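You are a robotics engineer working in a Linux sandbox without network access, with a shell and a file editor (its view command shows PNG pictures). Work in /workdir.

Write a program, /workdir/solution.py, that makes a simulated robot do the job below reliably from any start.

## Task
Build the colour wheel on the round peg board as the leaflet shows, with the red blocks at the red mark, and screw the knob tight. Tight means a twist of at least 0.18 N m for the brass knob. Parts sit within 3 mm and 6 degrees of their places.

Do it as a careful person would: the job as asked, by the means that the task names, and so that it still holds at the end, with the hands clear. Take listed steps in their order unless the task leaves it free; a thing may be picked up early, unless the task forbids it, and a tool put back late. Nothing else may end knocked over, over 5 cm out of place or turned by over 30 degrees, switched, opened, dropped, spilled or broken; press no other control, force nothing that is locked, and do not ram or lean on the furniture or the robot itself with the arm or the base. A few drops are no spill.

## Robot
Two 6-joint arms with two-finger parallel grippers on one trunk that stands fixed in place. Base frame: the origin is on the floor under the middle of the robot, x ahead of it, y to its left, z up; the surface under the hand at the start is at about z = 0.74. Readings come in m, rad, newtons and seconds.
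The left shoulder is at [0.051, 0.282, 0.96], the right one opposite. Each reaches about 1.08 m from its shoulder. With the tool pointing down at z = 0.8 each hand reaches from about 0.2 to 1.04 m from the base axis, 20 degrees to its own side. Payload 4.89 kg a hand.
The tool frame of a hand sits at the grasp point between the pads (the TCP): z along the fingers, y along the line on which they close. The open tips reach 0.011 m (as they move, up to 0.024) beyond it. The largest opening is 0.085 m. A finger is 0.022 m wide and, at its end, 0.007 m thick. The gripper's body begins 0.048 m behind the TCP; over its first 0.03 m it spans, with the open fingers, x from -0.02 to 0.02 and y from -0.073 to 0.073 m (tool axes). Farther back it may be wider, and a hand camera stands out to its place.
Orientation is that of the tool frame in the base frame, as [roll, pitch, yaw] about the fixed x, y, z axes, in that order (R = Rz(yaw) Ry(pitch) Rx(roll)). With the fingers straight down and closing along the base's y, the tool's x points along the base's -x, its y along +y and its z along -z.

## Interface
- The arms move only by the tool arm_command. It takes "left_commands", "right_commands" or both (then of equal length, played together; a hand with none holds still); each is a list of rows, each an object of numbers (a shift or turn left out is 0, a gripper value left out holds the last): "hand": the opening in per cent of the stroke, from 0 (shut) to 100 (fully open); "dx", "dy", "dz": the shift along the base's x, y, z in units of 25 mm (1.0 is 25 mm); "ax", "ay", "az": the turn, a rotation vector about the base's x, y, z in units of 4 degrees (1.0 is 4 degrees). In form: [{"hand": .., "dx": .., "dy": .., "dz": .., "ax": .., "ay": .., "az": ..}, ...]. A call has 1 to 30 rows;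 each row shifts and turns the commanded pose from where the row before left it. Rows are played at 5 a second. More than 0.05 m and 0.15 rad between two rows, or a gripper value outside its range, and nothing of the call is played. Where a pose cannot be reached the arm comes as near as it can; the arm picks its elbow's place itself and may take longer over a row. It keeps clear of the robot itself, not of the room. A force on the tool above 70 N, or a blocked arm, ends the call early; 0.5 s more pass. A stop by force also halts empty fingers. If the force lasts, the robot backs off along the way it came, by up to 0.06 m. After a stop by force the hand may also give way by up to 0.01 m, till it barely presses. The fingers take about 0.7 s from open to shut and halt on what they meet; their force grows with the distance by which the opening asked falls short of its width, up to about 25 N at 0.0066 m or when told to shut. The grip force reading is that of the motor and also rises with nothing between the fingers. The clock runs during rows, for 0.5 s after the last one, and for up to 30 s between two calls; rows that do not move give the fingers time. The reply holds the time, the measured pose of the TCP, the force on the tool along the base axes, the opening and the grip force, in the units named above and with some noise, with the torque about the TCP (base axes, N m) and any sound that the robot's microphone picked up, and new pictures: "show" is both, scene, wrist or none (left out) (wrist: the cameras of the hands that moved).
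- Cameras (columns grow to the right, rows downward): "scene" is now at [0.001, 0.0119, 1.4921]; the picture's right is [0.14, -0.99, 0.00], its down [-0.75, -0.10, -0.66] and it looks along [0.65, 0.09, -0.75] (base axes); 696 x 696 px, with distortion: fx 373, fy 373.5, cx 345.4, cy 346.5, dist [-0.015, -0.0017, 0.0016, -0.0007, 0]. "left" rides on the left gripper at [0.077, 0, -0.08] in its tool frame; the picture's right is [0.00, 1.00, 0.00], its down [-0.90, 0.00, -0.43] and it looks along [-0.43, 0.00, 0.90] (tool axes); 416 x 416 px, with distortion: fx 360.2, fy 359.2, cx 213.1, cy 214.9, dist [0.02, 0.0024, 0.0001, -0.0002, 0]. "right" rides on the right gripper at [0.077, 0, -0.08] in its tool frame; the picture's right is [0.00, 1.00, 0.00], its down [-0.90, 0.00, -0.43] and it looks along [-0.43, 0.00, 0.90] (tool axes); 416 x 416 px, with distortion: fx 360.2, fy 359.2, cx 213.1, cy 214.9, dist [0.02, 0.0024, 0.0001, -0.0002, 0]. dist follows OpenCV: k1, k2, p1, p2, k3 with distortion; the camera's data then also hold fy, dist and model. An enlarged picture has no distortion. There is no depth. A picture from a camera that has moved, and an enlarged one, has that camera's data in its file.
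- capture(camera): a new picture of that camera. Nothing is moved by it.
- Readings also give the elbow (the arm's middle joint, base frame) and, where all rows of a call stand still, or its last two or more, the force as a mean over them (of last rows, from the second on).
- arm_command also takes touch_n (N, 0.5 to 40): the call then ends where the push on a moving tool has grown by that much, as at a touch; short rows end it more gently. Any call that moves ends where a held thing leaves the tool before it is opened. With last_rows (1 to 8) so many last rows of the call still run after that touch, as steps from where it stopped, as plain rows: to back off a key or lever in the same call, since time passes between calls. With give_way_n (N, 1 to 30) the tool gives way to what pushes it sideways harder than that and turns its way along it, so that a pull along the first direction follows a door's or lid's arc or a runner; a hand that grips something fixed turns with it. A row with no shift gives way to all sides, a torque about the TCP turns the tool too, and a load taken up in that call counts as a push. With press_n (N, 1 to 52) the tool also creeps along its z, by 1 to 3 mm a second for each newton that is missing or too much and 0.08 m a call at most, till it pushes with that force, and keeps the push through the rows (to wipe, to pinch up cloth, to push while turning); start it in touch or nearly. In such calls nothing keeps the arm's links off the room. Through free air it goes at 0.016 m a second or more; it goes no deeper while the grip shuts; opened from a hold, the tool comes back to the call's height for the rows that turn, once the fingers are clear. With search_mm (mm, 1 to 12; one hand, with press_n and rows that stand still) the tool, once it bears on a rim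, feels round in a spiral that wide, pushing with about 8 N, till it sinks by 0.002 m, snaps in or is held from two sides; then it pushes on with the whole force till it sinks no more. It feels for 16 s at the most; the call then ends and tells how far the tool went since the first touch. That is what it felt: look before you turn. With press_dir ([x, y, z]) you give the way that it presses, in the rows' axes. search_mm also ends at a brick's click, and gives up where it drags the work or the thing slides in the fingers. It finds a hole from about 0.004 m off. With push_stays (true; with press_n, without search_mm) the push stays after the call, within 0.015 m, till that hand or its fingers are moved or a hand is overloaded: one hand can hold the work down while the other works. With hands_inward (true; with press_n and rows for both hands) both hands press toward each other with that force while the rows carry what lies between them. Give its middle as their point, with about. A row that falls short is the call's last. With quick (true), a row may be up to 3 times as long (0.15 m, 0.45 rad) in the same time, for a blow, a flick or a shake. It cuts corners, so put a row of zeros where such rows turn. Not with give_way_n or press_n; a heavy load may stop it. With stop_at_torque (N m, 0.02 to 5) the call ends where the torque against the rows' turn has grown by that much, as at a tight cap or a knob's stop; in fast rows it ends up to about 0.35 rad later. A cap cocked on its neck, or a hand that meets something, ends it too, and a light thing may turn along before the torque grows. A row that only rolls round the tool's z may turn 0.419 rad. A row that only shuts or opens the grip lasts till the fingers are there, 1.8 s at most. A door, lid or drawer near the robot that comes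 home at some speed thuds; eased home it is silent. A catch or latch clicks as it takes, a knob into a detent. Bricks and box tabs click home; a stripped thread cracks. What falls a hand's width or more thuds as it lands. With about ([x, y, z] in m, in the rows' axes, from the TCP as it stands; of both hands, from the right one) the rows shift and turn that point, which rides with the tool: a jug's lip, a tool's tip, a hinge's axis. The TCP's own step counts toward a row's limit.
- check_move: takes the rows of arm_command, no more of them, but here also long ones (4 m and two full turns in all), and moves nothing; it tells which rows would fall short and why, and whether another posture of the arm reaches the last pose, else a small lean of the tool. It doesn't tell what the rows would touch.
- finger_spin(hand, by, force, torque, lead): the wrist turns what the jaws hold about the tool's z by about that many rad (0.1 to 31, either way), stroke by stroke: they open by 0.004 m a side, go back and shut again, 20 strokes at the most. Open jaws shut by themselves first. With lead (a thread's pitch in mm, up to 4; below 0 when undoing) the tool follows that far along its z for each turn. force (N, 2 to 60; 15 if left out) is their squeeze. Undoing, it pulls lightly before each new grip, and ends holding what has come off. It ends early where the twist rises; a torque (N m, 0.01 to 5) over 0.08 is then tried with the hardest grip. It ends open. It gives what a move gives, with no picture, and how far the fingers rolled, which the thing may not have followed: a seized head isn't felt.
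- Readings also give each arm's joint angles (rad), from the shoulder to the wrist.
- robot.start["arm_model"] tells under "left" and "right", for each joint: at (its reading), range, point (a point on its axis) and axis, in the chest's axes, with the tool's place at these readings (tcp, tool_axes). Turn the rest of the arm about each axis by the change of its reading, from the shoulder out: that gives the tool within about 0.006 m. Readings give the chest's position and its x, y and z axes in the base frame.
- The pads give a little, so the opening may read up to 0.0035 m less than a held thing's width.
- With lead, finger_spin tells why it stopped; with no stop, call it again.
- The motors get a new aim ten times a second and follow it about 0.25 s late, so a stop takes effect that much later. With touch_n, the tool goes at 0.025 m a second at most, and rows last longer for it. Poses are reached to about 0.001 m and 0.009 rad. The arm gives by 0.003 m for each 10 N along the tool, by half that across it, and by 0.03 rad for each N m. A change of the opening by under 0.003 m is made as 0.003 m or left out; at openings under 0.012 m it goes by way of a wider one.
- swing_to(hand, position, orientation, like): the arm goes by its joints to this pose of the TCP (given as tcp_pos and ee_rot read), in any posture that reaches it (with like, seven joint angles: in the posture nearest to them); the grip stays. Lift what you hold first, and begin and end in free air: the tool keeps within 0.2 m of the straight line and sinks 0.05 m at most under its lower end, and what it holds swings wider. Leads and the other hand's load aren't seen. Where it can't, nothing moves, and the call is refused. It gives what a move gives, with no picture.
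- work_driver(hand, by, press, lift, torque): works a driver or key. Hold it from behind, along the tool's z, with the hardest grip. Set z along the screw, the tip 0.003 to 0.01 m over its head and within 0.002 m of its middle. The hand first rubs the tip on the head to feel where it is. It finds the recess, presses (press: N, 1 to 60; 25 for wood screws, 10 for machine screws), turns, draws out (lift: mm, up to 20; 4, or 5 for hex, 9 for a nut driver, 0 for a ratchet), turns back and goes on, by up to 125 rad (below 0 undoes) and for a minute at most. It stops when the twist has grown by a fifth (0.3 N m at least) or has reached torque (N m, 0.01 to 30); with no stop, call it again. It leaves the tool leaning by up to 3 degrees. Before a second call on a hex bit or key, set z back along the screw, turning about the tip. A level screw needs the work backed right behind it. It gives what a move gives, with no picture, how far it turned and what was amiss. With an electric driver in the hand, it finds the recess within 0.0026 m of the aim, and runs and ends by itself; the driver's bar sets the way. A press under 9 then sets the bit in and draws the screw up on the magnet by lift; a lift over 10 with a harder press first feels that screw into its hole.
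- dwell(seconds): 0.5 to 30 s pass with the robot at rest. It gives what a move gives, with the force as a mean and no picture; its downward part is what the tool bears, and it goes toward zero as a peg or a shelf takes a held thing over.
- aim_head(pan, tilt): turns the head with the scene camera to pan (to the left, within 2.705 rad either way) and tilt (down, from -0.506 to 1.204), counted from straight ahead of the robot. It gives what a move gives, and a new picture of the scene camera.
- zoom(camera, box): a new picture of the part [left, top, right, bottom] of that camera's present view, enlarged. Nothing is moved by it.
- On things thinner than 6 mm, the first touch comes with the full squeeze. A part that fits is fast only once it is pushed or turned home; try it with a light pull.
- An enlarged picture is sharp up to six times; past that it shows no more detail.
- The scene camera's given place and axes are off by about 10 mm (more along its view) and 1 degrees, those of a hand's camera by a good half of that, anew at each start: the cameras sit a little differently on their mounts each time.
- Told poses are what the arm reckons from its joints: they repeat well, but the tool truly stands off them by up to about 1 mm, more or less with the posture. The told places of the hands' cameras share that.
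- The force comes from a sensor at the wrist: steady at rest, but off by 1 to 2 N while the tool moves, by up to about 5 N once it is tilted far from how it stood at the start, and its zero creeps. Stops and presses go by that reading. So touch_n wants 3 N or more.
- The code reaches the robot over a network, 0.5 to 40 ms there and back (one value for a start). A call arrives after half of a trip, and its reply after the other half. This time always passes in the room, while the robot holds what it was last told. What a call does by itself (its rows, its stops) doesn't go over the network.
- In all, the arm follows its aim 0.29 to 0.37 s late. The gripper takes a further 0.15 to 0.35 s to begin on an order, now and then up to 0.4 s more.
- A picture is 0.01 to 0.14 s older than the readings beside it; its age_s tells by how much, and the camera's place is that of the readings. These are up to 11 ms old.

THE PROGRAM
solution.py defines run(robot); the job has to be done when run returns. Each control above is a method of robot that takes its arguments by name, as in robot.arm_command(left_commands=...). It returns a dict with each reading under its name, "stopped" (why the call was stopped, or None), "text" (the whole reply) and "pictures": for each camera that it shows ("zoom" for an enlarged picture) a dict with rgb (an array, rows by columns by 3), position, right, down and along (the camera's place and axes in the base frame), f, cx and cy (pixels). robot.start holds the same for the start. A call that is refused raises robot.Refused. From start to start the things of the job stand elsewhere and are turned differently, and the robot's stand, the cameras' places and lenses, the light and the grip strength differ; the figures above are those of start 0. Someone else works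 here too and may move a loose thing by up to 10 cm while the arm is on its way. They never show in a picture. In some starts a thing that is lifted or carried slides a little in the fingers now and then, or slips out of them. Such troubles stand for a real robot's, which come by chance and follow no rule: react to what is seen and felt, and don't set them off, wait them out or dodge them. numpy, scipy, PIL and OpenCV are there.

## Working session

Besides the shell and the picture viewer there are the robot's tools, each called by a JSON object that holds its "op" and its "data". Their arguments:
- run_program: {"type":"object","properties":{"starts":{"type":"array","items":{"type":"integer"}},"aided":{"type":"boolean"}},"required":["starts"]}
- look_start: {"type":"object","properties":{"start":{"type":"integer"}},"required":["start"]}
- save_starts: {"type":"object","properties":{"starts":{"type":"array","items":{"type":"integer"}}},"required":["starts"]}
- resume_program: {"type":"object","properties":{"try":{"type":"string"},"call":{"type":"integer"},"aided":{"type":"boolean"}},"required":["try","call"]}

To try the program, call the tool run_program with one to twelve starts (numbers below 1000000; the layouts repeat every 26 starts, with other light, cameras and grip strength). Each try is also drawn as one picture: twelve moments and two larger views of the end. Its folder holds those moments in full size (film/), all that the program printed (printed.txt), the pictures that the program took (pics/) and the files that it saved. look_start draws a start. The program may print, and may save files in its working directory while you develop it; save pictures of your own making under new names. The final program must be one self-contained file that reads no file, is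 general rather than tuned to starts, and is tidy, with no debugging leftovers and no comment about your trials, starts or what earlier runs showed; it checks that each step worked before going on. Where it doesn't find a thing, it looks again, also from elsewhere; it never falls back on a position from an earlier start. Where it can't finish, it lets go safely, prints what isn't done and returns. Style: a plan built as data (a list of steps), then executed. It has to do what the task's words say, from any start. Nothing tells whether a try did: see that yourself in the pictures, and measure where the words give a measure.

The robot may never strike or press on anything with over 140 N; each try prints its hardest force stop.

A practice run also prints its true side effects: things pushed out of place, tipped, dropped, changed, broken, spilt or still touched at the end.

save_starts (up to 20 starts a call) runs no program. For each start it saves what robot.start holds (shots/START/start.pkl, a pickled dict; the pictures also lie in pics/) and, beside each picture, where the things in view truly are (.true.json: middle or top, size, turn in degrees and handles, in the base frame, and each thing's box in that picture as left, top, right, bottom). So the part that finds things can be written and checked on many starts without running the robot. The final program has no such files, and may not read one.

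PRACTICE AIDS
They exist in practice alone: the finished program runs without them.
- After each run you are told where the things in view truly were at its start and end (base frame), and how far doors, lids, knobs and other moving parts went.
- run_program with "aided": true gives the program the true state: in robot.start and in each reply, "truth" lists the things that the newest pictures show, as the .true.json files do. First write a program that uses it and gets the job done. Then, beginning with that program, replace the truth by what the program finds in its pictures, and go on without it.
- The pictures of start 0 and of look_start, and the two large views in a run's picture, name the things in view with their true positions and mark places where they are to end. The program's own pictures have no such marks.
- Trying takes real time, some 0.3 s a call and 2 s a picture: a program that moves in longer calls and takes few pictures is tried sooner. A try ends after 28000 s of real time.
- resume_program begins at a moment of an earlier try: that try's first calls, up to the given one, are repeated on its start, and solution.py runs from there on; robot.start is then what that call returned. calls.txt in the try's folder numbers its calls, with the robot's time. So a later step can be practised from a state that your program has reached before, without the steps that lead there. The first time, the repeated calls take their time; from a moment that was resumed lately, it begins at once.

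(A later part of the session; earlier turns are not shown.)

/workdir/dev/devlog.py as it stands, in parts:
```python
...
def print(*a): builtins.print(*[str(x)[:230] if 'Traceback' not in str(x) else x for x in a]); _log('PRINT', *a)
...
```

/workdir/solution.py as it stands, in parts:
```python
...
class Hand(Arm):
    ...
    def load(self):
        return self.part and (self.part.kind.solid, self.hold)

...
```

View /workdir/pics/m.png

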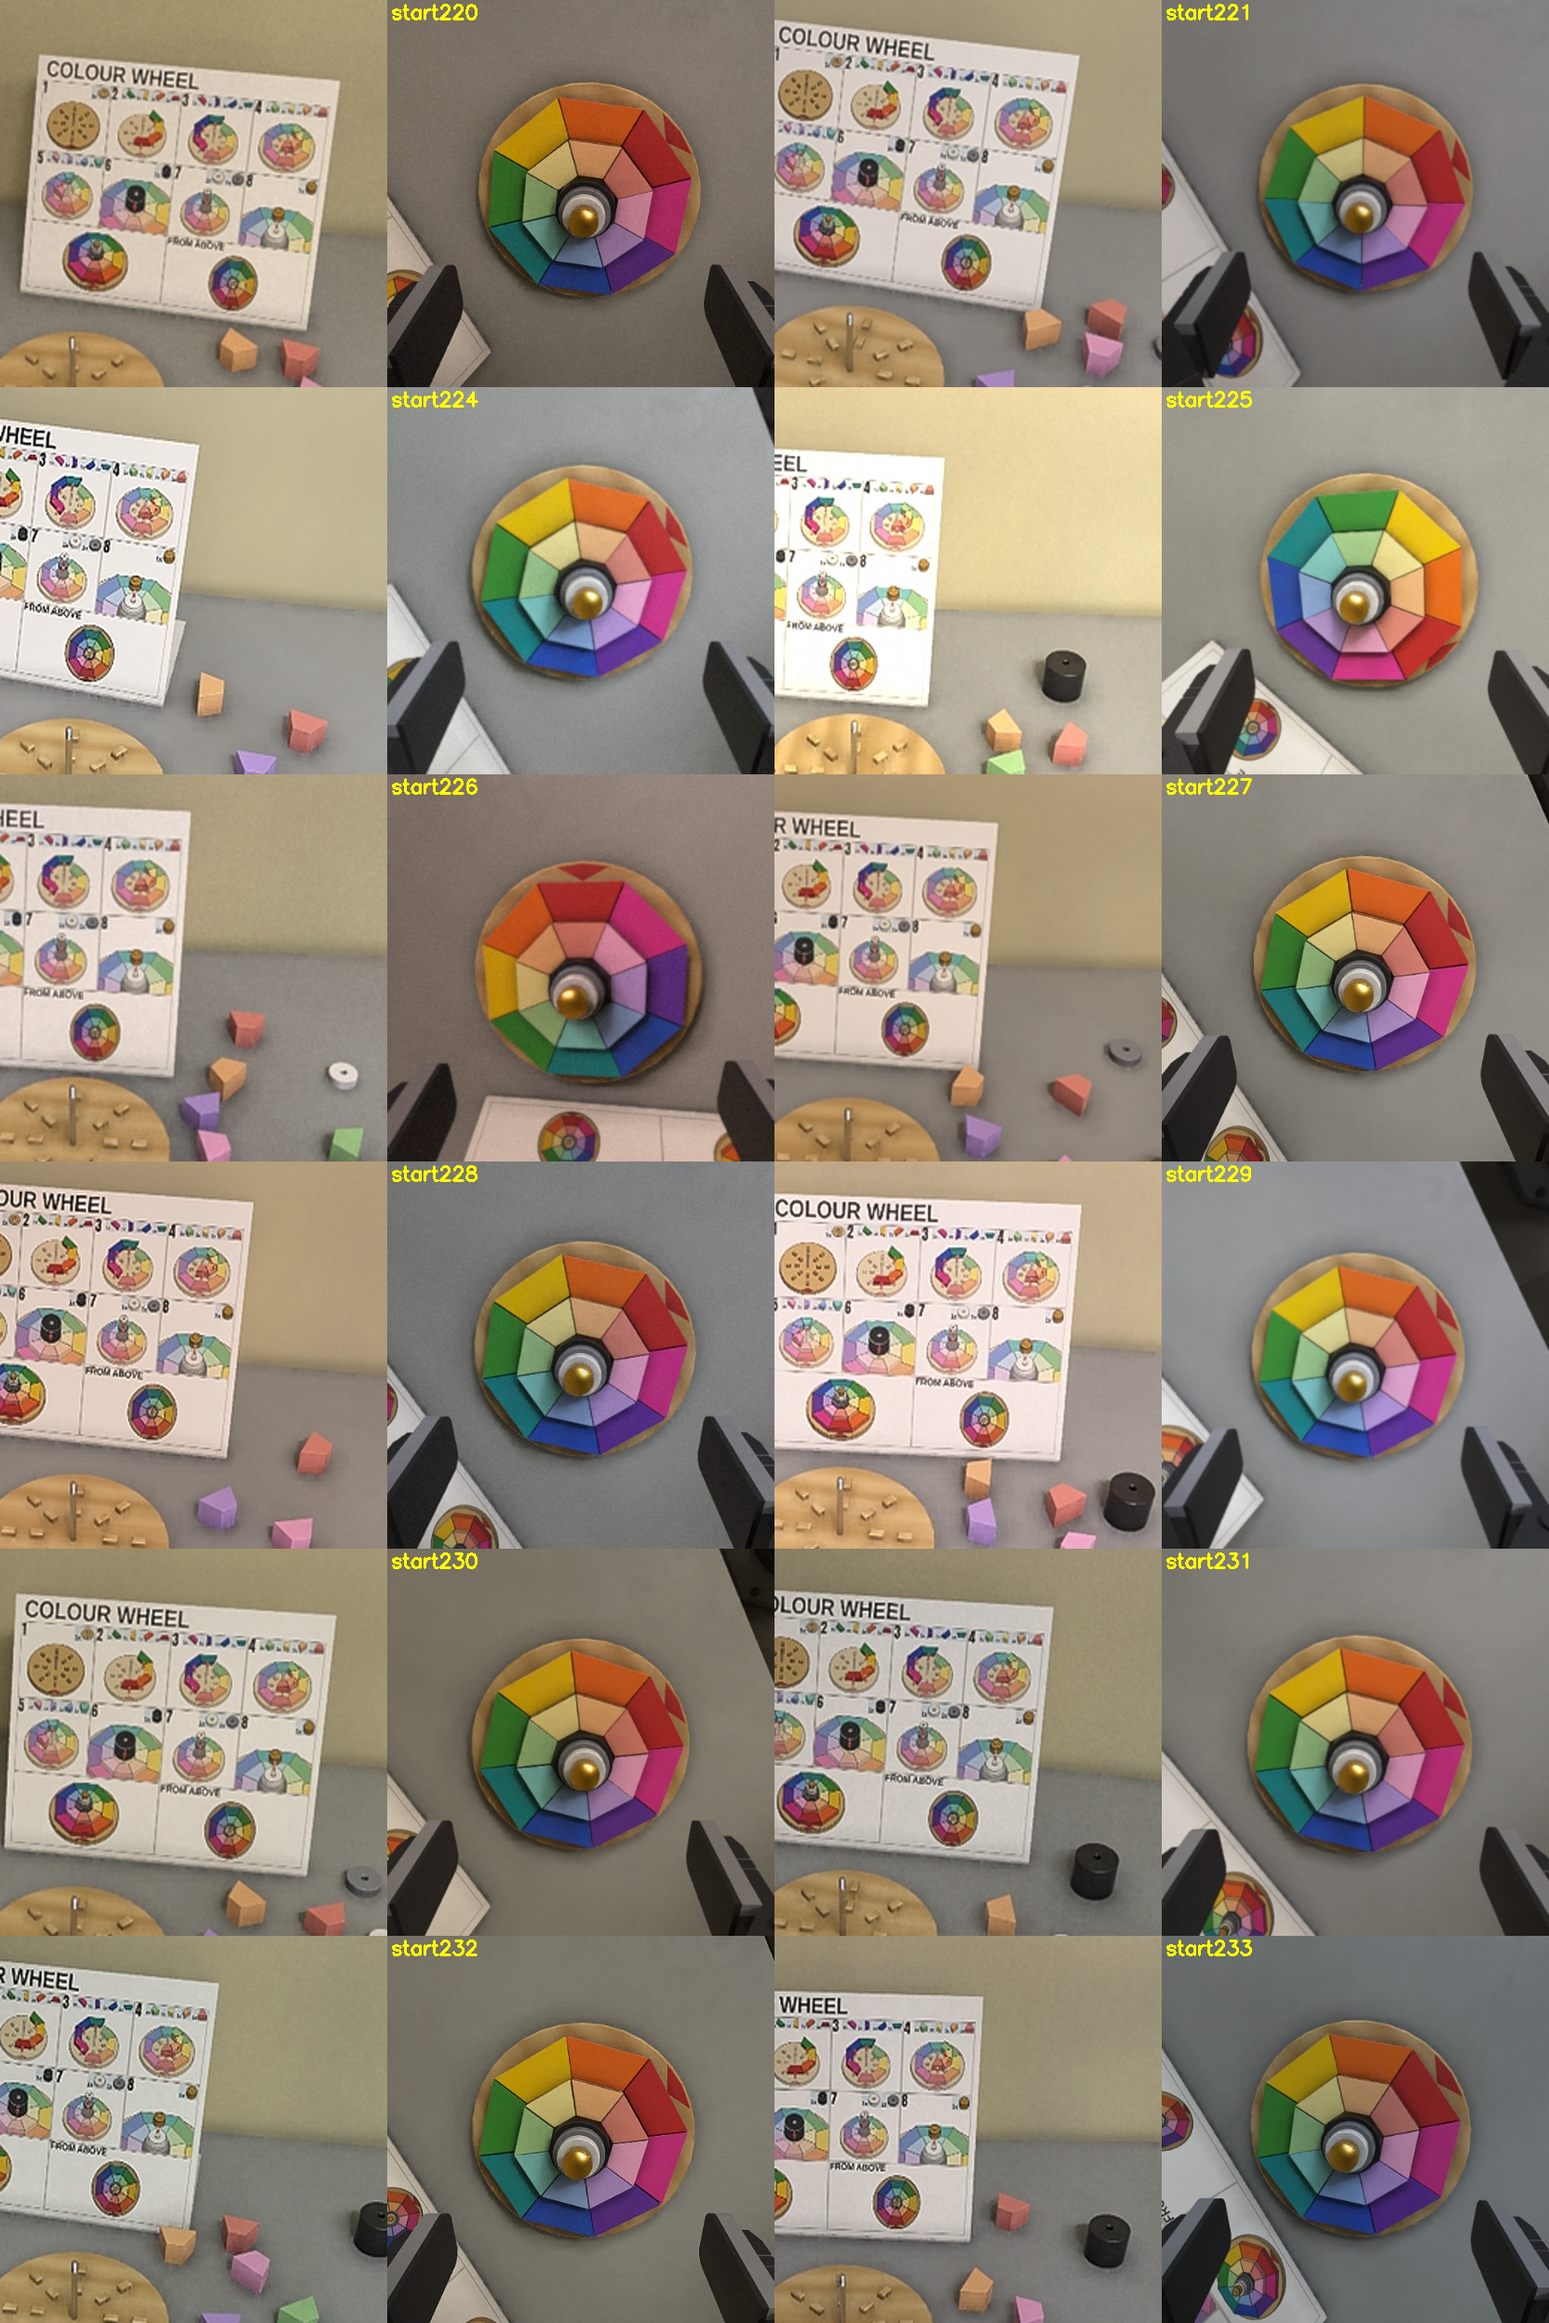

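View /workdir/runs/042_start233/film.png

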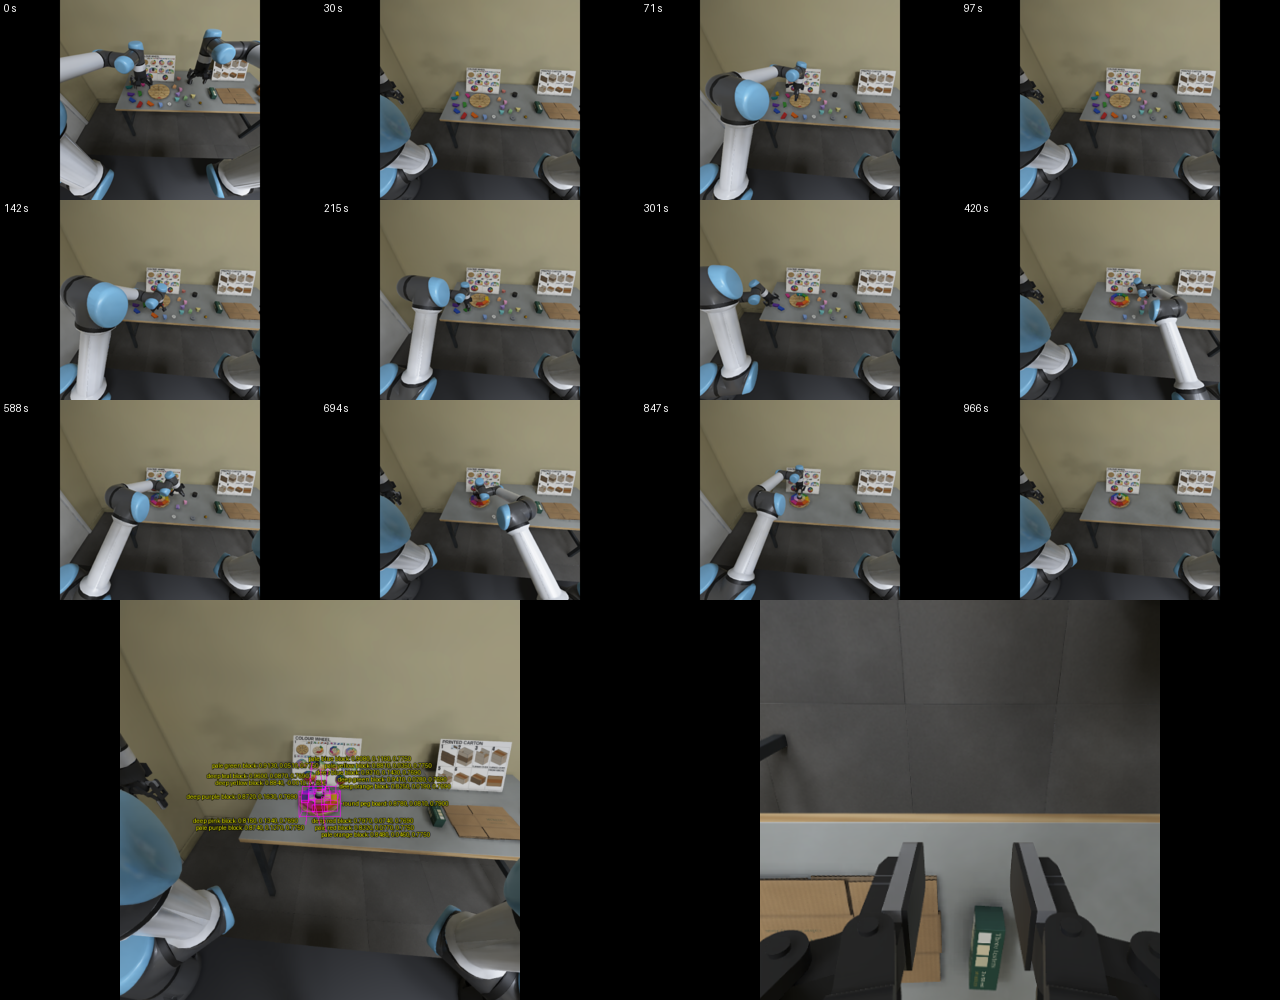

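```bash
cd /workdir && sed -n 1470,2018p solution.py
```

```text
    cloud = world.cloud()
    for index in np.argsort(costs)[:min(150, np.isfinite(costs).sum())]:
        if hand.clearance([tools[index]], STROKE, cloud, world.level, hand.load) > 0.02:
            return tools[index]
    return None


def board_shift(world, hands, origin):
    """The cheapest shift of the board that lets the hands get at all empty seats, and the parts in its way."""
    works = [(world.board @ part.seat @ np.array([grip.tool for grip in seat_grips(part.kind)]), rise_of(part))
             for part in world.parts if not part.seated]

    def spare(shifts):
        moves = np.array([pose(shift) for shift in shifts])[:, None]
        return np.min([np.max([spare_at_work(hand, moves @ tools, rise) for hand in hands], axis=(0, 2))
                       for tools, rise in works], axis=0)

    def cramping(middles):
        room = cKDTree(world.tall_clutter[:, :2]).query(middles)[0] - BOARD_RADIUS
        return np.maximum(LEEWAY - room, 0) * any(part.kind is DEEP for part in world.loose())

    post_is_covered = any(part.kind is KNOB for part in world.seated())
    if post_is_covered or (spare([np.zeros(3)]) > 1.4 * SPARE and cramping(world.board[:2, 3]) < LEEWAY / 4):
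        return np.zeros(3), []
    shifts = level_grid((-0.14, -0.14), (0.141, 0.141), 0, 0.007).reshape(-1, 3).round(3)
    ends = world.board[:2, 3] + shifts[:, :2]
    costs = norm(shifts, axis=1) + 3 * cramping(ends) + 3 * np.maximum(norm(ends - origin[:2, 3], axis=1) - 0.04, 0)
    costs[spare(shifts) < 2.5 * SPARE] = np.inf

    def in_the_way(points):
        tree = cKDTree(points[:, :2])
        return np.minimum(tree.query(ends)[0], tree.query((ends + world.board[:2, 3]) / 2)[0]) < BOARD_RADIUS + 6 * MM

    blocked = {part: in_the_way(apply(part.frame, part.kind.solid.skin)) for part in world.loose()}
    costs += 0.03 * sum(blocked.values()) + (in_the_way(world.clutter) if len(world.clutter) else 0)
    best = np.argmin(costs)
    return shifts[best] if costs[best] < 1 else None, [part for part in blocked if blocked[part][best]]


def to_post(world, hands, shift):
    """A move that grips the post, over all that is on it, and shifts the board by it."""
    stack = [part.seat[2, 3] + part.kind.height for part in world.seated()]
    floor = max([45 * MM, *stack]) + 3 * MM
    grips = []
    for yaw, lean in product(np.arange(0, 360, 15) * DEG, LEANS[:5]):
        athwart = abs(np.cross(heading(yaw), unit(shift))[2])
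        grips.append(Grip(pinch(np.zeros(3), yaw, lean, 8 * MM, floor, POST_HEIGHT), 8 * MM, abs(lean) + athwart))
    return Planner(world, hands, None).best(world.board, shifted(world.board, shift)[None], grips, LIFT)


# ---------------------------------------------------------------- the steps

TRIES = 12
LOOK_UP = 25 * MM
# Distance and slant of the pictures in each round of a search over the table.
SEARCH_VIEWS = ((0.33, 0.2), (0.26, 0.5), (0.2, 0.1))
# Roll, distance and slant of the pictures from which a hand camera's true place is found.
CALIBRATION_VIEWS = ((0, 0.32, 0.2), (-1.1, 0.24, 0.3), (-2.2, 0.28, 0.1), (-0.4, 0.24, 0.8),
                     (0, 0.21, 0.1), (1.1, 0.24, 0.4), (2.2, 0.28, 0.1))
# Roll and slant of the pictures in which a board that has been moved is looked for.
BOARD_VIEWS = ((None, 0.2), (-1.6, 0.2), (1.6, 0.2), (0, 0.2), (-0.8, 0.6))
THREAD_PITCH = 1.25
TIGHT = 0.18
NOWHERE = np.zeros((0, 3))


class Unfinished(Exception):
    """The job cannot go on."""


class Builder:
    def __init__(self, robot):
        self.robot = robot
        self.world = World()
        readings = dict(robot.start)
        self.hands = [Hand(side, robot, readings) for side in ("left", "right")]
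        self.origin = None

    # ------------------------------------------------------------ getting about

    def travel(self, hand, goal, gap=None):
        for other in self.hands:
            if other is not hand and other.is_out:
                other.glide(*route(self.world, other, other.home, other.gap))
        hand.glide(*route(self.world, hand, goal, gap or 0), gap=gap)

    def stand_clear(self):
        for hand in self.hands:
            if hand.is_out:
                hand.glide(*([hand.home] if self.world.board is None else route(self.world, hand, hand.home, hand.gap)))

    def look_at(self, hand, point, distance, roll=None, slant=0.0, bearing=None):
        """A picture of the point from the hand's camera, or None if it cannot get there."""
        tool = viewpoint(self.world, hand, point, distance, roll, slant, bearing)
        if tool is None:
            return None
        self.travel(hand, tool, STROKE)
        return hand.look()

    def look_around(self, point):
        """Slanted pictures of the point from three sides."""
        hand = self.nearer_hand(point)
        ahead = np.arctan2(*(point - hand.shoulder)[1::-1])
        views = [self.look_at(hand, point, 0.22, slant=0.6, bearing=ahead + side) for side in (-2.0, 0, 2.0)]
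        return [view for view in views if view]

    def nearer_hand(self, point):
        return min(self.hands, key=lambda hand: norm(point - hand.shoulder) - 0.08 * hand.is_out)

    def head_view(self, point, span=None):
        """A picture from the head of the table about the point, enlarged to the span if one is given."""
        x, y, z = point - self.robot.start["pictures"]["scene"]["position"]
        reply = self.robot.aim_head(pan=float(np.arctan2(y, x)), tilt=float(np.arctan2(-z, np.hypot(x, y))))
        view = View(reply["pictures"]["scene"], np.eye(4))
        if span:
            half = min(view.focal[0] * span / 2 / norm((x, y, z)), 0.48 * len(view.rgb))
            box = [round(float(v)) for v in (*(view.centre - half), *(view.centre + half))]
            view = View(self.robot.zoom(camera="scene", box=box)["pictures"]["zoom"], np.eye(4))
        table = level_grid(point - (0.15, 0.4, 0), point + (0.15, 0.4, 0), point[2], 0.01)
        view.white = white_of([view], table.reshape(-1, 3))
        return view

    # ------------------------------------------------------------ finding things

    def spot_board(self):
        """The board's rough pose, as the head sees it."""
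        world = self.world
        self.stand_clear()
        for x, y in ((0.85, 0), (0.85, 0.35), (0.85, -0.35), (0.65, 0)):
            view = self.head_view(np.array([x, y, world.level]), span=1.3)
            board = find_board([view], world.level + BOARD_HEIGHT, world.seated())
            if board is not None:
                return board
        raise Mishap("the board is not to be seen")

    def locate_board(self):
        self.world.board = self.spot_board()

    def chart_table(self):
        """Charts what stands about, after lining the head's camera up with all that is known."""
        world = self.world
        self.stand_clear()
        view = self.head_view(world.board[:3, 3] - BOARD_HEIGHT * UP, span=1.3)
        seen = find_board([view], world.board[2, 3], world.seated())
        camera = view.told if seen is None else shifted(view.told, (world.board - seen)[:3, 3])
        edges = np.concatenate([moved_edges(world.board, RIM_AND_MARK)]
                               + [moved_edges(part.frame, part.kind.solid.edges[::2]) for part in world.loose()])
        fit = fit_edges([(view, edges, ())], lambda values: [(camera @ nudge(values), np.eye(4))],
                        [0.01, 0.01, 0.02] + [DEG] * 3, (22, 16, 10, 6, 3, 2))
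        if world.loose() and fit.rough_support < 0.7:
            self.refind_board()
            raise Mishap("the board has been moved")
        world.chart(view)

    def calibrate(self, side):
        """Finds the true place of a hand's camera, and of the board, from pictures of the board."""
        world = self.world
        hand = next(hand for hand in self.hands if hand.side == side)
        views = [self.look_at(hand, world.board[:3, 3], distance, roll, slant)
                 for roll, distance, slant in CALIBRATION_VIEWS]
        views = [view for view in views if view]
        mount = world.sight_board(views)
        if mount is None:
            self.locate_board()
            raise Mishap(f"the {side} camera does not see the board")
        mount = world.calibrate(views, mount, level_known=self.origin is not None)
        if mount is None:
            raise Mishap(f"the {side} camera's pictures of the board do not agree")
        hand.mount, hand.white = mount, views[0].white
        if self.origin is None:
            self.origin, world.level = world.board, world.board[2, 3] - BOARD_HEIGHT
        if not world.track_board(views[-1]):
            raise Mishap("the board has been moved")

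    def sweep(self, near, distance, slant):
        """Pictures of the table, one after another and outward from a point."""
        world = self.world
        y = world.board[1, 3]
        grid = level_grid((0.67, y - 0.57), (1.06, y + 0.58), world.level, 0.19).reshape(-1, 3)
        points = [point for point in (near, *grid) if norm((world.top - point)[:, :2], axis=1).min() < 0.07]
        for point in sorted(points, key=lambda point: norm((point - near) * (0.6, 1, 0))):
            view = self.look_at(self.nearer_hand(point), point, distance, slant=slant)
            if view:
                world.observe(view)
                yield view

    def survey(self):
        """Looks over the table until all parts have been seen."""
        world = self.world
        for distance, slant in SEARCH_VIEWS:
            for view in self.sweep(np.array([0.6, 1.0, world.level]), distance, slant):
                for part in world.lost():
                    world.discover(view, part)
                if not world.lost():
                    return self.chart_table()
            self.chart_table()

    def seek(self, part):
        """Looks for a part that has been moved or has fallen, and finds how it lies."""
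        world = self.world
        near = (*(world.board[:2, 3] if part.last_seen is None else part.last_seen[:2]), world.level)
        for distance, slant in SEARCH_VIEWS:
            ruled_out = []
            for view in self.sweep(np.array(near), distance, slant):
                spot = world.glimpse(view, part, ruled_out)
                if spot is None:
                    continue
                ruled_out.append(spot)
                views = self.look_around(spot)
                if views:
                    world.identify([view, *views], part, spot)
                for close in views:
                    world.observe(close, but=part)
                if part not in world.lost():
                    return
        raise Unfinished(f"the {part.name} is not to be found")

    def take_stock(self):
        """Makes sure that the hands are empty and that the places of the board and of every part are known."""
        self.empty_hands()
        if self.world.in_doubt:
            self.refind_board()
        while self.world.lost():
            self.seek(self.world.lost()[0])
        if self.world.uncharted:
            self.chart_table()

    def refind_board(self):
        """Finds the board from high above, in case it has left its place, and returns the picture."""
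        for index, (roll, slant) in enumerate(BOARD_VIEWS):
            point = (self.world.board if index < 2 else self.spot_board())[:3, 3]
            view = self.look_at(self.nearer_hand(point), point, 0.36, roll, slant)
            if view and self.world.refind_board(view):
                return view
        raise Mishap("the board cannot be made out")

    # ------------------------------------------------------------ taking and leaving

    def take(self, part, move):
        hand, grip, world = move.hand, move.grip, self.world
        planned, lift = world.place_of(part), lift_of(world, part)
        self.travel(hand, hand.within_reach(backed(planned @ grip.tool, LOOK_BACK)), grip.width + OPEN_TO_TAKE)
        view = hand.look()
        fit = confirm([view], part, planned, world.bodies(part), (12, 7, 4, 2, 1.5))
        world.observe(view, but=part)
        if not fit or part.strays(fit.frame, planned) > 6 * MM:
            part.lose(planned)
            raise Mishap(f"the {part.name} is not where it was")
        part.frame, part.seated = fit.frame, False
        tool = part.frame @ grip.tool
        hand.glide(backed(tool, APPROACH))
        stopped = hand.feel(tool, pitch=5 * MM)
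        if not stopped:
            hand.set_gap(0)
        if stopped or abs(hand.gap - grip.width) > 4 * MM:
            self.leave(hand, grip.width + OPEN_TO_TAKE)
            part.lose(fit.frame)
            part.failures += 1
            raise Mishap(f"the fingers did not get round the {part.name}")
        hand.part, hand.hold, part.frame = part, inv(hand.tool) @ fit.frame, None
        hand.hold[1, 3] = inv(grip.tool)[1, 3]
        hand.glide(hand.within_reach(raised(hand.aim, lift)))

    def withdraw(self, hand):
        hand.glide(backed(hand.aim, APPROACH), hand.within_reach(backed(hand.aim, LOOK_BACK)))

    def leave(self, hand, gap):
        hand.part = None
        hand.set_gap(gap)
        self.withdraw(hand)

    def carry(self, hand, target, rise):
        """Brings the held part over the target, and sees how it now sits in the fingers.

        Returns the picture, or None if the part cannot be made out in it.
        """
        self.travel(hand, hand.within_reach(raised(target @ inv(hand.hold), rise + LOOK_UP)))
        view, tool, solid = hand.look(), hand.tool, hand.part.kind.solid
        frame = find_held(view, solid, tool @ hand.hold, tool @ pose((fingertip(hand.gap) - 5 * MM) * UP))
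        if frame is None:
            return None
        hand.hold = inv(tool) @ frame
        view.screens.append((solid, frame))
        return view

    def set_down(self, hand, target):
        part, world, hold = hand.part, self.world, hand.hold
        view = self.carry(hand, target, LIFT)
        if part.strays(hand.hold, hold) > 3 * MM:
            raise Mishap(f"the {part.name} has slid in the fingers")
        tool = target @ inv(hand.hold)
        hand.feel(raised(tool, LIFT), tool, pitch=3 * MM)
        part.frame = target
        if not view or part.failures or tilt_of(target) > DEG or hand.tool[2, 3] > tool[2, 3] + 3 * MM:
            part.lose(target)
        self.leave(hand, hand.gap + OPEN_TO_LEAVE)
        world.observe(hand.look())

    def over_seat(self, hand):
        """The pose in its seat to which the held part can go."""
        part, margin = hand.part, 2.5 * MM
        seats = spun(raised(self.world.board @ part.seat, margin), part.kind)
        move = Planner(self.world, self.hands, part).from_hand(hand, seats, rise_of(part) - 2 * margin)
        if move is None:
            raise Mishap(f"the {part.name} cannot go to its seat as it is held")
        return raised(move.target, -margin)

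    def insert(self, hand, target):
        """Lowers the held part toward its seat, and tells whether it went in."""
        part, rise = hand.part, rise_of(hand.part)
        view = self.carry(hand, target, rise)
        if not view:
            raise Mishap(f"the {part.name} sits askew in the fingers")
        if not self.world.track_board(view, but=part):
            raise Mishap("the board is not where it was")
        target = self.over_seat(hand)
        tool = target @ inv(hand.hold)
        aside = np.zeros(3) if part.kind.is_round else 2 * MM * target[:3, 0]
        neck = raised(tool, rise - 3 * MM if part.kind.is_round else part.kind.floor + 1.5 * MM)
        hand.glide(shifted(raised(tool, rise), aside))
        hand.feel(shifted(neck, aside), neck, tool, force=10, pitch=3.5 * MM)
        home = tool[2, 3] + 3 * MM
        if hand.tool[2, 3] > home:
            hand.search()
        if hand.tool[2, 3] > home:
            hand.glide(raised(hand.aim, rise + tool[2, 3] - hand.aim[2, 3]))
            return False
        return True

    def put_in(self, hand, target):
        part = hand.part
        for _ in range(3):
            if self.insert(hand, target):
                break
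            target = self.over_seat(hand)
        else:
            part.failures += 1
            raise Mishap(f"the {part.name} does not go in")
        part.seated = True
        self.leave(hand, part.kind.width + OPEN_TO_LEAVE)
        self.check_seat(hand, part)

    def is_seated(self, hand, part):
        """Whether the part is seen in its seat: from where the hand is, or else from all around."""
        world, view = self.world, hand.look()
        if not world.track_board(view, but=part):
            self.refind_board()
        elif world.in_seat([view], part):
            return True
        return world.in_seat(self.look_around(part.middle(world.board @ part.seat)), part)

    def check_seat(self, hand, part):
        if not self.is_seated(hand, part):
            part.lose(self.world.board @ part.seat)
            raise Mishap(f"the {part.name} is not in its seat")

    def screw_tight(self, name):
        """Spins the knob down its thread, and then turns it until it takes the twist that is asked for."""
        world, knob = self.world, self.world.named(name)
        self.fit(name)
        move = Planner(world, self.hands, knob).to_seat(world.board @ knob.seat)
        if move is None:
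            raise Unfinished(f"no hand can get at the {name}")
        hand, gap = move.hand, KNOB.width + OPEN_TO_TAKE
        self.travel(hand, hand.within_reach(backed(move.target @ move.grip.tool, LOOK_BACK)), gap)
        self.check_seat(hand, knob)
        tool = world.board @ knob.seat @ move.grip.tool
        self.travel(hand, backed(tool, APPROACH), gap)
        twist = None if hand.feel(tool) else self.spin_down(hand, tool[2, 3] - THREAD_LENGTH - 4 * MM)
        self.withdraw(hand)
        if twist is None:
            raise Mishap(f"the {name} did not get tight")
        knob.seat = raised(knob.seat, -THREAD_LENGTH)
        if not self.is_seated(hand, knob):
            raise Unfinished(f"the {name} is tight, but not down on the discs")
        print(f"The {name} took a twist of {twist:.2f} N m.")

    def spin_down(self, hand, deepest):
        """Spins the knob, no deeper than given, and tells the twist with which it got tight; or None."""
        for _ in range(6):
            angle = min(2 * np.pi * (hand.tool[2, 3] - deepest) / (THREAD_PITCH * MM), 31)
            if angle < 1:
                break
            reply = hand.call("finger_spin", hand=hand.side, by=angle, force=12, torque=0.07, lead=THREAD_PITCH)
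            hand.aim = hand.tool
            twist = self.tighten(hand) if reply["stopped"] else 0.0
            if twist >= 1.1 * TIGHT:
                return twist
        return None

    def tighten(self, hand):
        """Turns the knob slowly with the hardest grip, and tells the greatest twist that it took."""
        hand.glide(hand.aim @ flat(0, 0, 0, -1.5 - hand.roll(hand.aim)))
        rest = hand.twist
        hand.set_gap(0)
        most = 0.0
        for _ in range(30):
            hand.follow([hand.aim @ flat(0, 0, 0, 3 * DEG)])
            most = max(most, hand.twist - rest)
            if most > 1.4 * TIGHT:
                break
        hand.set_gap(KNOB.width + OPEN_TO_TAKE)
        return most

    def draw_board(self):
        """Draws the board by its post to where the hands can get at all of its empty seats."""
        world = self.world
        for _ in range(6):
            self.take_stock()
            shift, in_the_way = board_shift(world, self.hands, self.origin)
            if shift is None:
                raise Unfinished("the board is out of reach")
            if not shift.any():
                return
            if in_the_way:
                self.put_aside(in_the_way[0], apply(shifted(world.board, shift), BOARD.skin))
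            else:
                self.pull_post(shift)

    def pull_post(self, shift):
        world = self.world
        move = to_post(world, self.hands, shift)
        if move is None:
            raise Unfinished("no hand can get at the post")
        hand, grip = move.hand, move.grip
        self.travel(hand, hand.within_reach(backed(world.board @ grip.tool, LOOK_BACK)), grip.width + 2 * OPEN_TO_TAKE)
        if not world.track_board(hand.look()):
            raise Mishap("the board is not where it was")
        tool = world.board @ grip.tool
        hand.glide(backed(tool, APPROACH))
        if not hand.feel(tool, pitch=5 * MM):
            hand.set_gap(0)
            hand.feel(shifted(tool, shift), force=25, pitch=4 * MM)
            world.board = shifted(world.board, (hand.tool - tool)[:3, 3] * (1, 1, 0))
        self.leave(hand, grip.width + 2 * OPEN_TO_TAKE)
        self.refind_board()

    def put_aside(self, part, keep_out=NOWHERE):
        """Takes a part to a better spot.

        Where no hand can get at it, a neighbour goes first; failing that, table and part are looked at anew.
        """
        crowd = [part, *self.world.neighbours(part)[:6]]
        for other, bold in [(other, False) for other in crowd] + [(part, True)]:
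            planner = Planner(self.world, self.hands, other, bold)
            move = planner.to_handy_spot(keep_out) or planner.to_open_spot(keep_out)
            if move:
                self.take(other, move)
                return self.set_down(move.hand, move.target)
            keep_out = np.vstack([keep_out, part.frame[:3, 3] + ring(0.08, 0)])
        self.chart_table()
        part.lose(part.frame)
        raise Mishap(f"no hand can get at the {part.name}")

    def empty_hands(self):
        """Sets down what the hands still hold, and marks as lost what has slipped out of them."""
        for hand in self.hands:
            part = hand.part
            if part and hand.gap < 5 * MM:
                part.lose(hand.tool @ hand.hold)
                hand.part = None
            elif part:
                move = Planner(self.world, self.hands, part).to_open_spot(NOWHERE, holder=hand)
                if move is None:
                    raise Unfinished(f"there is no room to set down the {part.name}")
                self.set_down(hand, move.target)

    def fit(self, name):
        """Brings a part to its seat, by way of the table where it has to be turned or handed over.

        Parts that lie astray on the board go first, and then any earlier part that had to make way for them.
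        """
        world = self.world
        due = world.parts[:world.parts.index(world.named(name)) + 1]
        for _ in range(2 * TRIES):
            self.draw_board()
            part = next((part for part in due if not part.seated), None)
            if part is None:
                return
            strays = [other for other in world.loose() if other is not part and world.on_board(other)]
            move = None if strays else Planner(world, self.hands, part).to_seat(part.frame)
            if move:
                self.take(part, move)
                self.put_in(move.hand, move.target)
            else:
                self.put_aside(strays[0] if strays else part)
        raise Unfinished(f"the {name} cannot be brought to its seat")

    def inspect(self):
        """Looks at the whole wheel, and brings back any block that has left its seat."""
        world = self.world
        self.empty_hands()
        view = self.refind_board()
        for part in world.seated():
            seat, bodies = world.place_of(part), world.bodies(part)
            shows = not part.kind.is_round and in_sight(view, part, seat, bodies) > 0.4
            if shows and not looks_like(view, part, seat, bodies):
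                part.lose(seat)
        if len(world.seated()) < len(world.parts):
            self.fit(world.parts[-1].name)

    def give_up(self):
        """Lets go of everything, as gently as it can, and takes the hands away."""
        with suppress(Mishap, Unfinished):
            self.empty_hands()
        for hand in self.hands:
            with suppress(Mishap):
                if hand.part:
                    hand.feel(pose((*hand.aim[:2, 3], self.world.level), hand.aim[:3, :3]), force=5)
                self.leave(hand, max(hand.gap + OPEN_TO_LEAVE, 20 * MM))
        with suppress(Mishap):
            self.stand_clear()


PLAN = [
    ("find the board", Builder.locate_board),
    ("chart the table", Builder.chart_table),
    ("calibrate the left camera", Builder.calibrate, "left"),
    ("chart the table anew", Builder.chart_table),
    ("calibrate the right camera", Builder.calibrate, "right"),
    ("find the parts", Builder.survey),
    *((f"fit the {part.name}", Builder.fit, part.name) for part in kit()),
    ("screw the knob tight", Builder.screw_tight, "brass knob"),
    ("check the wheel", Builder.inspect),
    ("stand clear", Builder.stand_clear),
]


def perform(builder, title, step, *arguments):
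    """Does one step of the plan, and begins it again after a mishap."""
    for _ in range(TRIES):
        try:
            return step(builder, *arguments)
        except Mishap as mishap:
            print(f"{title}: {mishap}")
            builder.world.in_doubt = True
    raise Unfinished("it went wrong too often")


def run(robot):
    builder = Builder(robot)
    for index, row in enumerate(PLAN):
        try:
            perform(builder, *row)
        except Exception as reason:
            builder.give_up()
            print(f"Stopped: {reason}. Not done: " + "; ".join(title for title, *_ in PLAN[index:]))
            return
    print("The wheel is built and the knob is tight.")
```

```bash
cd /workdir && cat > dev/early.py <<'E'
import glob,sys,cv2,numpy as np
d=glob.glob('/workdir/runs/'+sys.argv[1])[0]; lo,hi=int(sys.argv[2]),int(sys.argv[3])
fs=sorted([f for f in glob.glob(d+'/pics/*.png') if 'scene' not in f],key=lambda f:int(f.split('/')[-1].split('_')[0]))
print(len(fs),[f.split('/')[-1] for f in fs[lo:hi]])
ims=[]
for f in fs[lo:hi]:
    im=cv2.resize(cv2.imread(f),(220,220),interpolation=cv2.INTER_AREA); cv2.putText(im,f.split('/')[-1][:-4],(3,14),0,.45,(0,255,255),1); ims.append(im)
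ims+=[ims[0]*0]*(-len(ims)%7)
cv2.imwrite(sys.argv[4],np.vstack([np.hstack(ims[i:i+7]) for i in range(0,len(ims),7)]))
E
python3 dev/early.py 042_start233 0 21 pics/e233.png; python3 dev/early.py 042_start229 0 42 pics/e229.png; python3 dev/early.py 042_start225 0 42 pics/e225.png
```

```text
149 ['000_left.png', '000_right.png', '004_zoom.png', '006_zoom.png', '008_left.png', '011_left.png', '013_left.png', '015_left.png', '018_left.png', '020_left.png', '022_left.png', '026_zoom.png', '028_right.png', '031_right.png', '033_right.png', '035_right.png', '038_right.png', '040_right.png', '042_right.png', '046_left.png', '048_left.png']
138 ['000_left.png', '000_right.png', '004_zoom.png', '006_zoom.png', '008_left.png', '010_left.png', '013_left.png', '015_left.png', '017_left.png', '020_left.png', '022_left.png', '026_zoom.png', '028_right.png', '031_right.png', '033_right.png', '035_right.png', '038_right.png', '040_right.png', '042_right.png', '046_left.png', '049_left.png', '051_left.png', '054_left.png', '056_left.png', '059_left.png', '061_left.png', '064_left.png', '066_left.png', '069_left.png', '071_left.png', '073_left.png', '077_right.png', '079_right.png', '082_right.png', '084_right.png', '086_right.png', '089_right.png', '092_zoom.png', '094_left.png', '096_left.png', '098_left.png', '101_left.png']
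163 ['000_left.png', '000_right.png', '004_zoom.png', '006_zoom.png', '008_left.png', '011_left.png', '013_left.png', '016_left.png', '018_left.png', '020_left.png', '023_left.png', '027_zoom.png', '029_right.png', '032_right.png', '034_right.png', '036_right.png', '039_right.png', '041_right.png', '043_right.png', '047_left.png', '049_left.png', '052_left.png', '054_left.png', '057_left.png', '059_left.png', '062_left.png', '064_left.png', '066_left.png', '070_right.png', '072_right.png', '075_right.png', '077_right.png', '079_right.png', '082_right.png', '084_right.png', '086_right.png', '089_right.png', '092_zoom.png', '094_left.png', '096_left.png', '099_left.png', '101_left.png']
```

View /workdir/pics/e233.png

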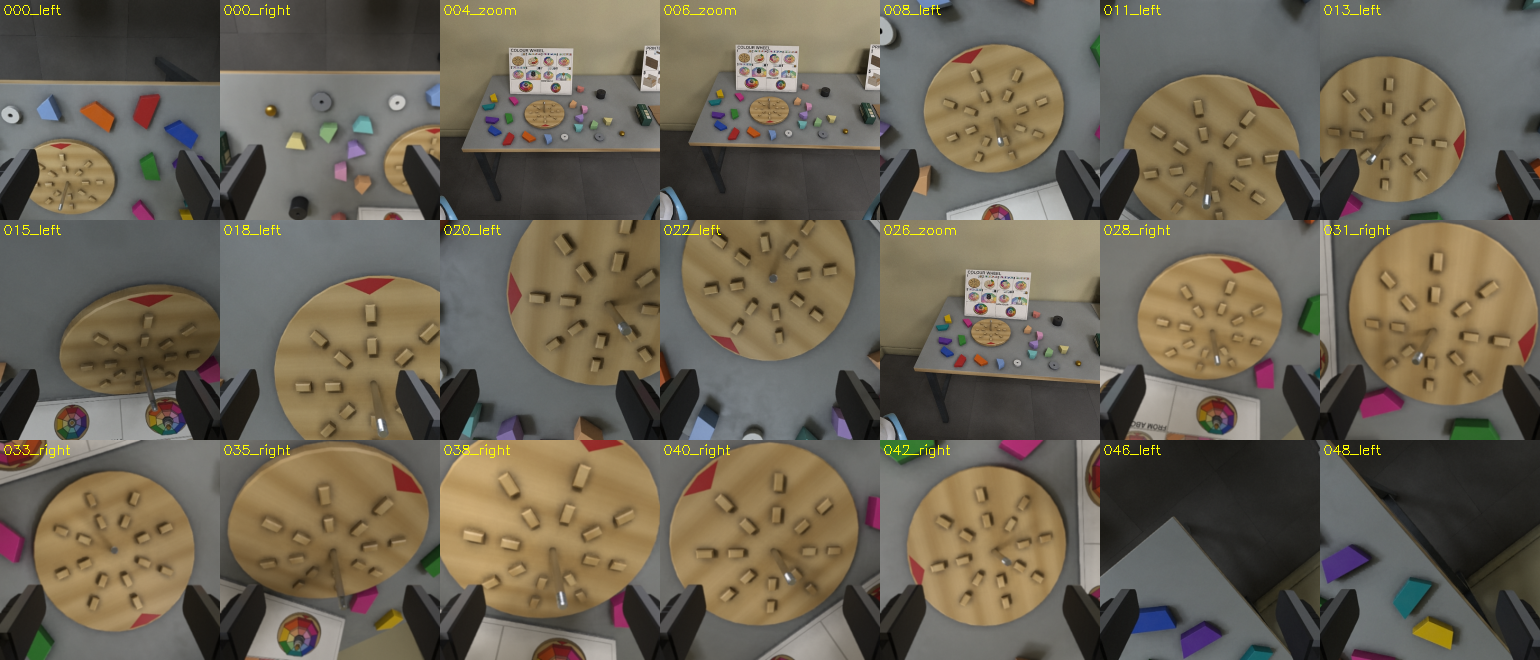

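View /workdir/pics/e229.png

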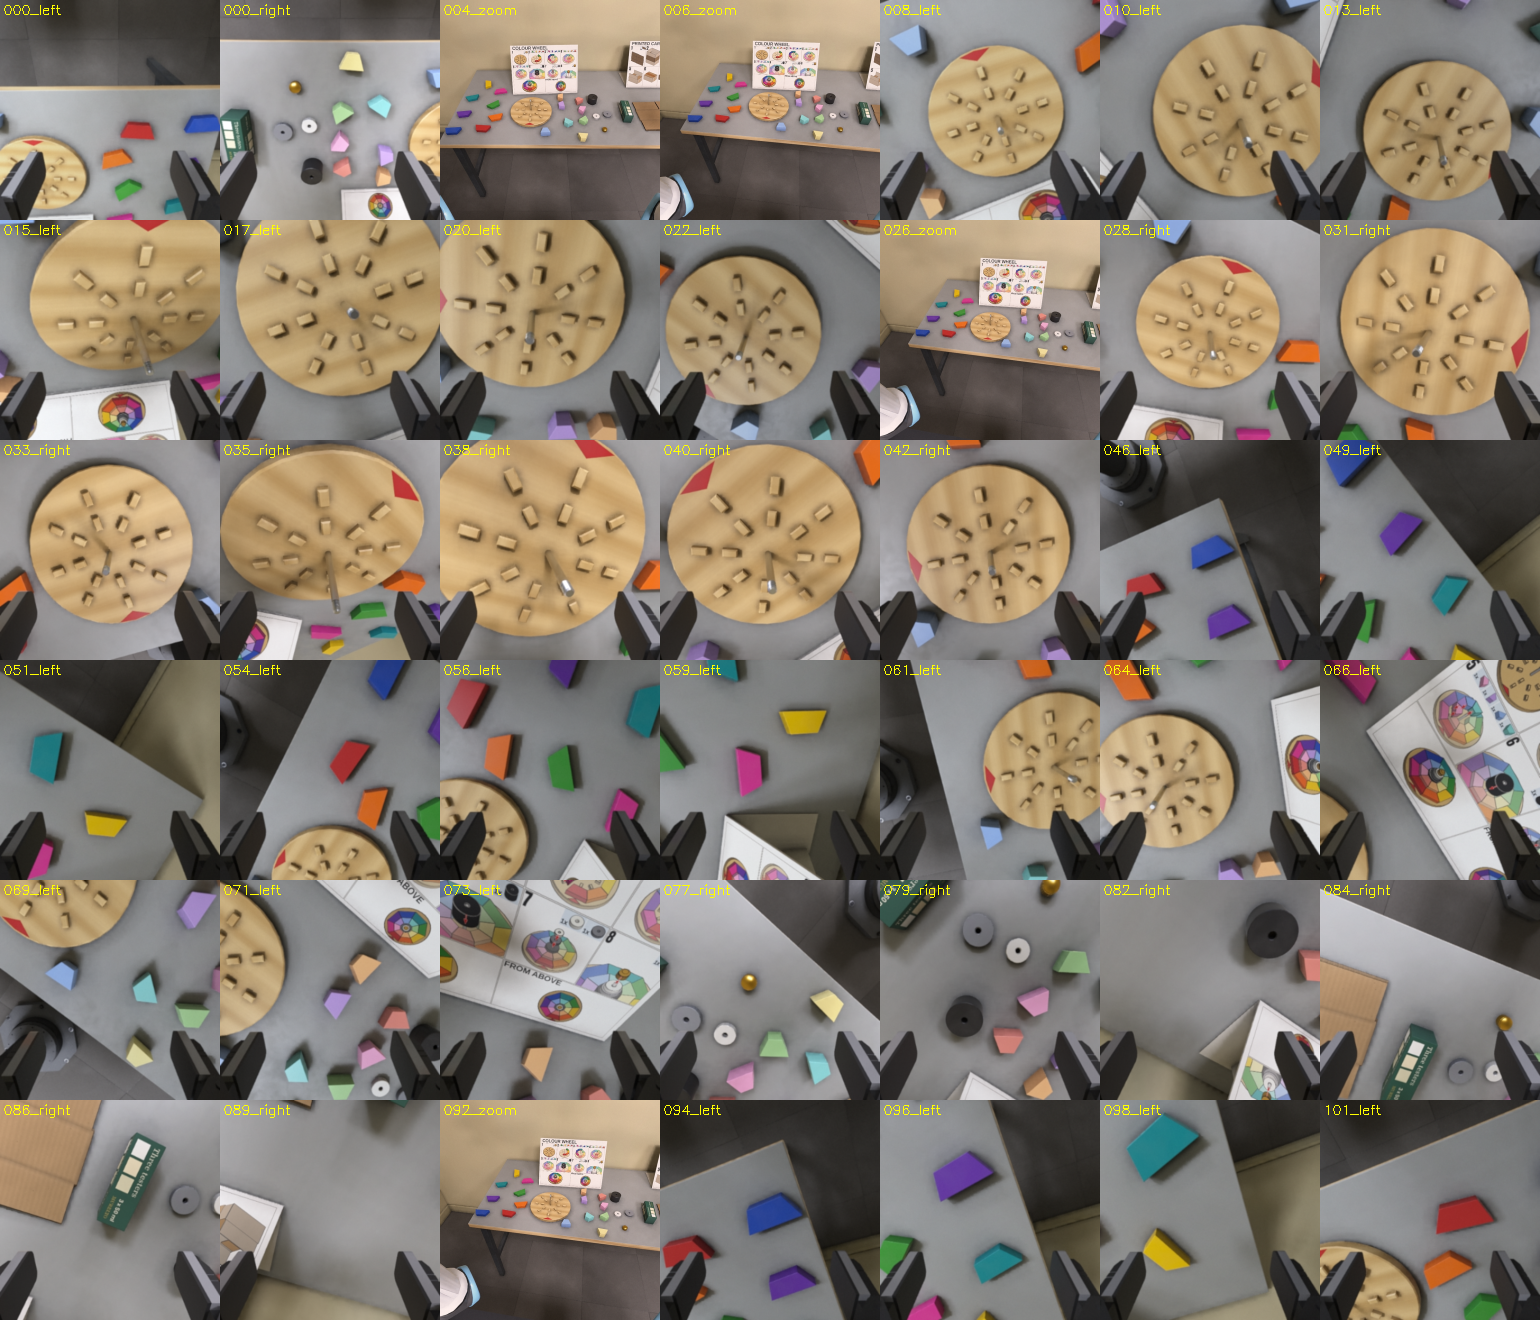

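```bash
cd /workdir && grep -n "^POST_HEIGHT\|^BOARD_HEIGHT\|POST_HEIGHT =" solution.py; python3 - <<'E'
import json,numpy as np
for s,fs in (('233',['008_left','011_left']),('229',['008_left','010_left'])):
    for f in fs:
        j=json.load(open(f'runs/042_start{s}/pics/{f}.json'))
        p,r,d,a=[np.array(j[k]) for k in ('position','right','down','along')]
        z=-0.43*d+0.90*a; x=-0.90*d-0.43*a
        print(s,f,'tcp',(p-0.077*x+0.08*z).round(3))
D={220:"889 182 -83;807 172 97;838 118 142;898 101 -173;953 132 -128;970 193 -83;939 247 -38;878 264 7;824 233 52;843 177 97;860 146 142;894 137 -173;925 154 -128;935 188 -83;917 219 -38;883 228 7",
221:"850 131 -99;769 144 81;784 83 126;837 50 171;898 65 -144;931 118 -99;916 178 -54;862 211 -9;801 197 36;804 138 81;812 104 126;842 85 171;877 94 -144;895 123 -99;887 158 -54;857 177 -9",
224:"825 137 -89;744 136 91;768 78 138;826 55 -179;884 81 -134;907 139 -89;882 196 -44;824 219 1;766 194 46;779 136 91;793 104 136;826 91 -178;858 105 -134;871 138 -89;857 170 -44;824 184 1",
225:"855 31 178;857 113 -2;799 91 43;773 34 88;795 -25 133;852 -51 178;910 -29 -137;936 28 -92;915 87 -47;857 77 -2;823 65 43;809 33 88;822 0 133;853 -15 178;887 -2 -137;901 29 -92",
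226:"827 70 -90;746 70 90;769 12 135;827 -12 180;885 12 -135;909 69 -91;886 127 -45;828 152 0;770 128 45;781 70 90;795 38 134;827 23 180;860 36 -135;873 70 -90;860 102 -45;828 116 -1",
227:"813 40 -90;731 40 90;755 -18 135;813 -42 180;871 -18 -135;895 40 -90;871 98 -45;813 121 0;756 98 45;767 40 90;781 7 135;813 -6 180;846 7 -135;859 40 -90;846 72 -45;813 85 0",
228:"844 139 -88;762 136 93;788 79 137;846 57 -178;904 83 -132;926 143 -88;899 199 -43;840 221 2;783 195 47;797 137 92;812 105 137;845 93 -178;877 108 -133;890 141 -88;875 173 -43;842 185 3",
229:"775 129 -89;694 127 91;719 70 136;777 47 -179;833 72 -134;856 130 -89;831 187 -44;774 211 1;716 186 46;729 128 90;743 96 136;776 82 -179;808 96 -134;821 129 -89;807 162 -45;774 175 1",
230:"805 94 -91;724 96 89;746 37 133;803 12 178;862 35 -135;887 92 -92;864 151 -46;807 176 -1;749 153 43;759 94 88;772 62 134;804 48 178;837 60 -137;852 93 -92;838 126 -47;806 140 -1",
231:"846 194 -90;765 194 90;789 136 135;846 112 -180;905 136 -135;929 194 -90;904 251 -44;846 276 0;788 252 45;801 194 90;814 161 135;846 148 -180;879 161 -135;893 194 -90;879 227 -45;846 240 0",
232:"830 120 -90;748 119 90;772 62 135;829 38 179;887 61 -135;911 120 -90;888 178 -45;830 201 0;772 177 45;783 120 90;797 87 135;829 73 -180;862 87 -135;876 119 -90;862 152 -45;829 165 0",
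233:"878 81 -86;797 74 94;825 19 140;884 -1 -175;941 28 -131;960 87 -86;931 143 -41;872 163 4;816 134 49;832 77 94;848 46 140;881 35 -175;913 51 -130;924 84 -86;908 116 -41;874 127 4"}
for s,t in D.items():
    R=np.array([[float(v) for v in r.split()] for r in t.split(';')]); b=R[0]; e=[];a=[]
    for i,r in enumerate(R[1:]):
        k=i%8; rad=82 if i<8 else 46; th=np.radians(b[2]-90+45*k)
        e.append(np.hypot(r[0]-b[0]-rad*np.cos(th),r[1]-b[1]-rad*np.sin(th))); a.append(abs((r[2]-b[2]-180-45*k+180)%360-180))
    print(s,'worst %.1f mm, %.0f deg'%(max(e),max(a)))
E
python3 dev/early.py 042_start225 37 72 pics/e225.png >/dev/null; cmp solution.py runs/042_start233/solution.py && echo "solution.py is the file that was run"; grep -n "open(\|imwrite\|pickle\|truth\|sleep" solution.py
```

```text
375:BOARD_HEIGHT = 20 * MM
376:POST_HEIGHT = 80 * MM
233 008_left tcp [0.76  0.032 0.969]
233 011_left tcp [0.816 0.034 0.898]
229 008_left tcp [0.785 0.089 0.976]
229 010_left tcp [0.803 0.095 0.899]
220 worst 1.2 mm, 0 deg
221 worst 1.3 mm, 0 deg
224 worst 1.1 mm, 2 deg
225 worst 1.0 mm, 0 deg
226 worst 1.5 mm, 1 deg
227 worst 1.0 mm, 0 deg
228 worst 1.1 mm, 1 deg
229 worst 1.4 mm, 1 deg
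230 worst 1.1 mm, 1 deg
231 worst 1.0 mm, 1 deg
232 worst 1.4 mm, 1 deg
233 worst 1.5 mm, 1 deg
solution.py is the file that was run
```

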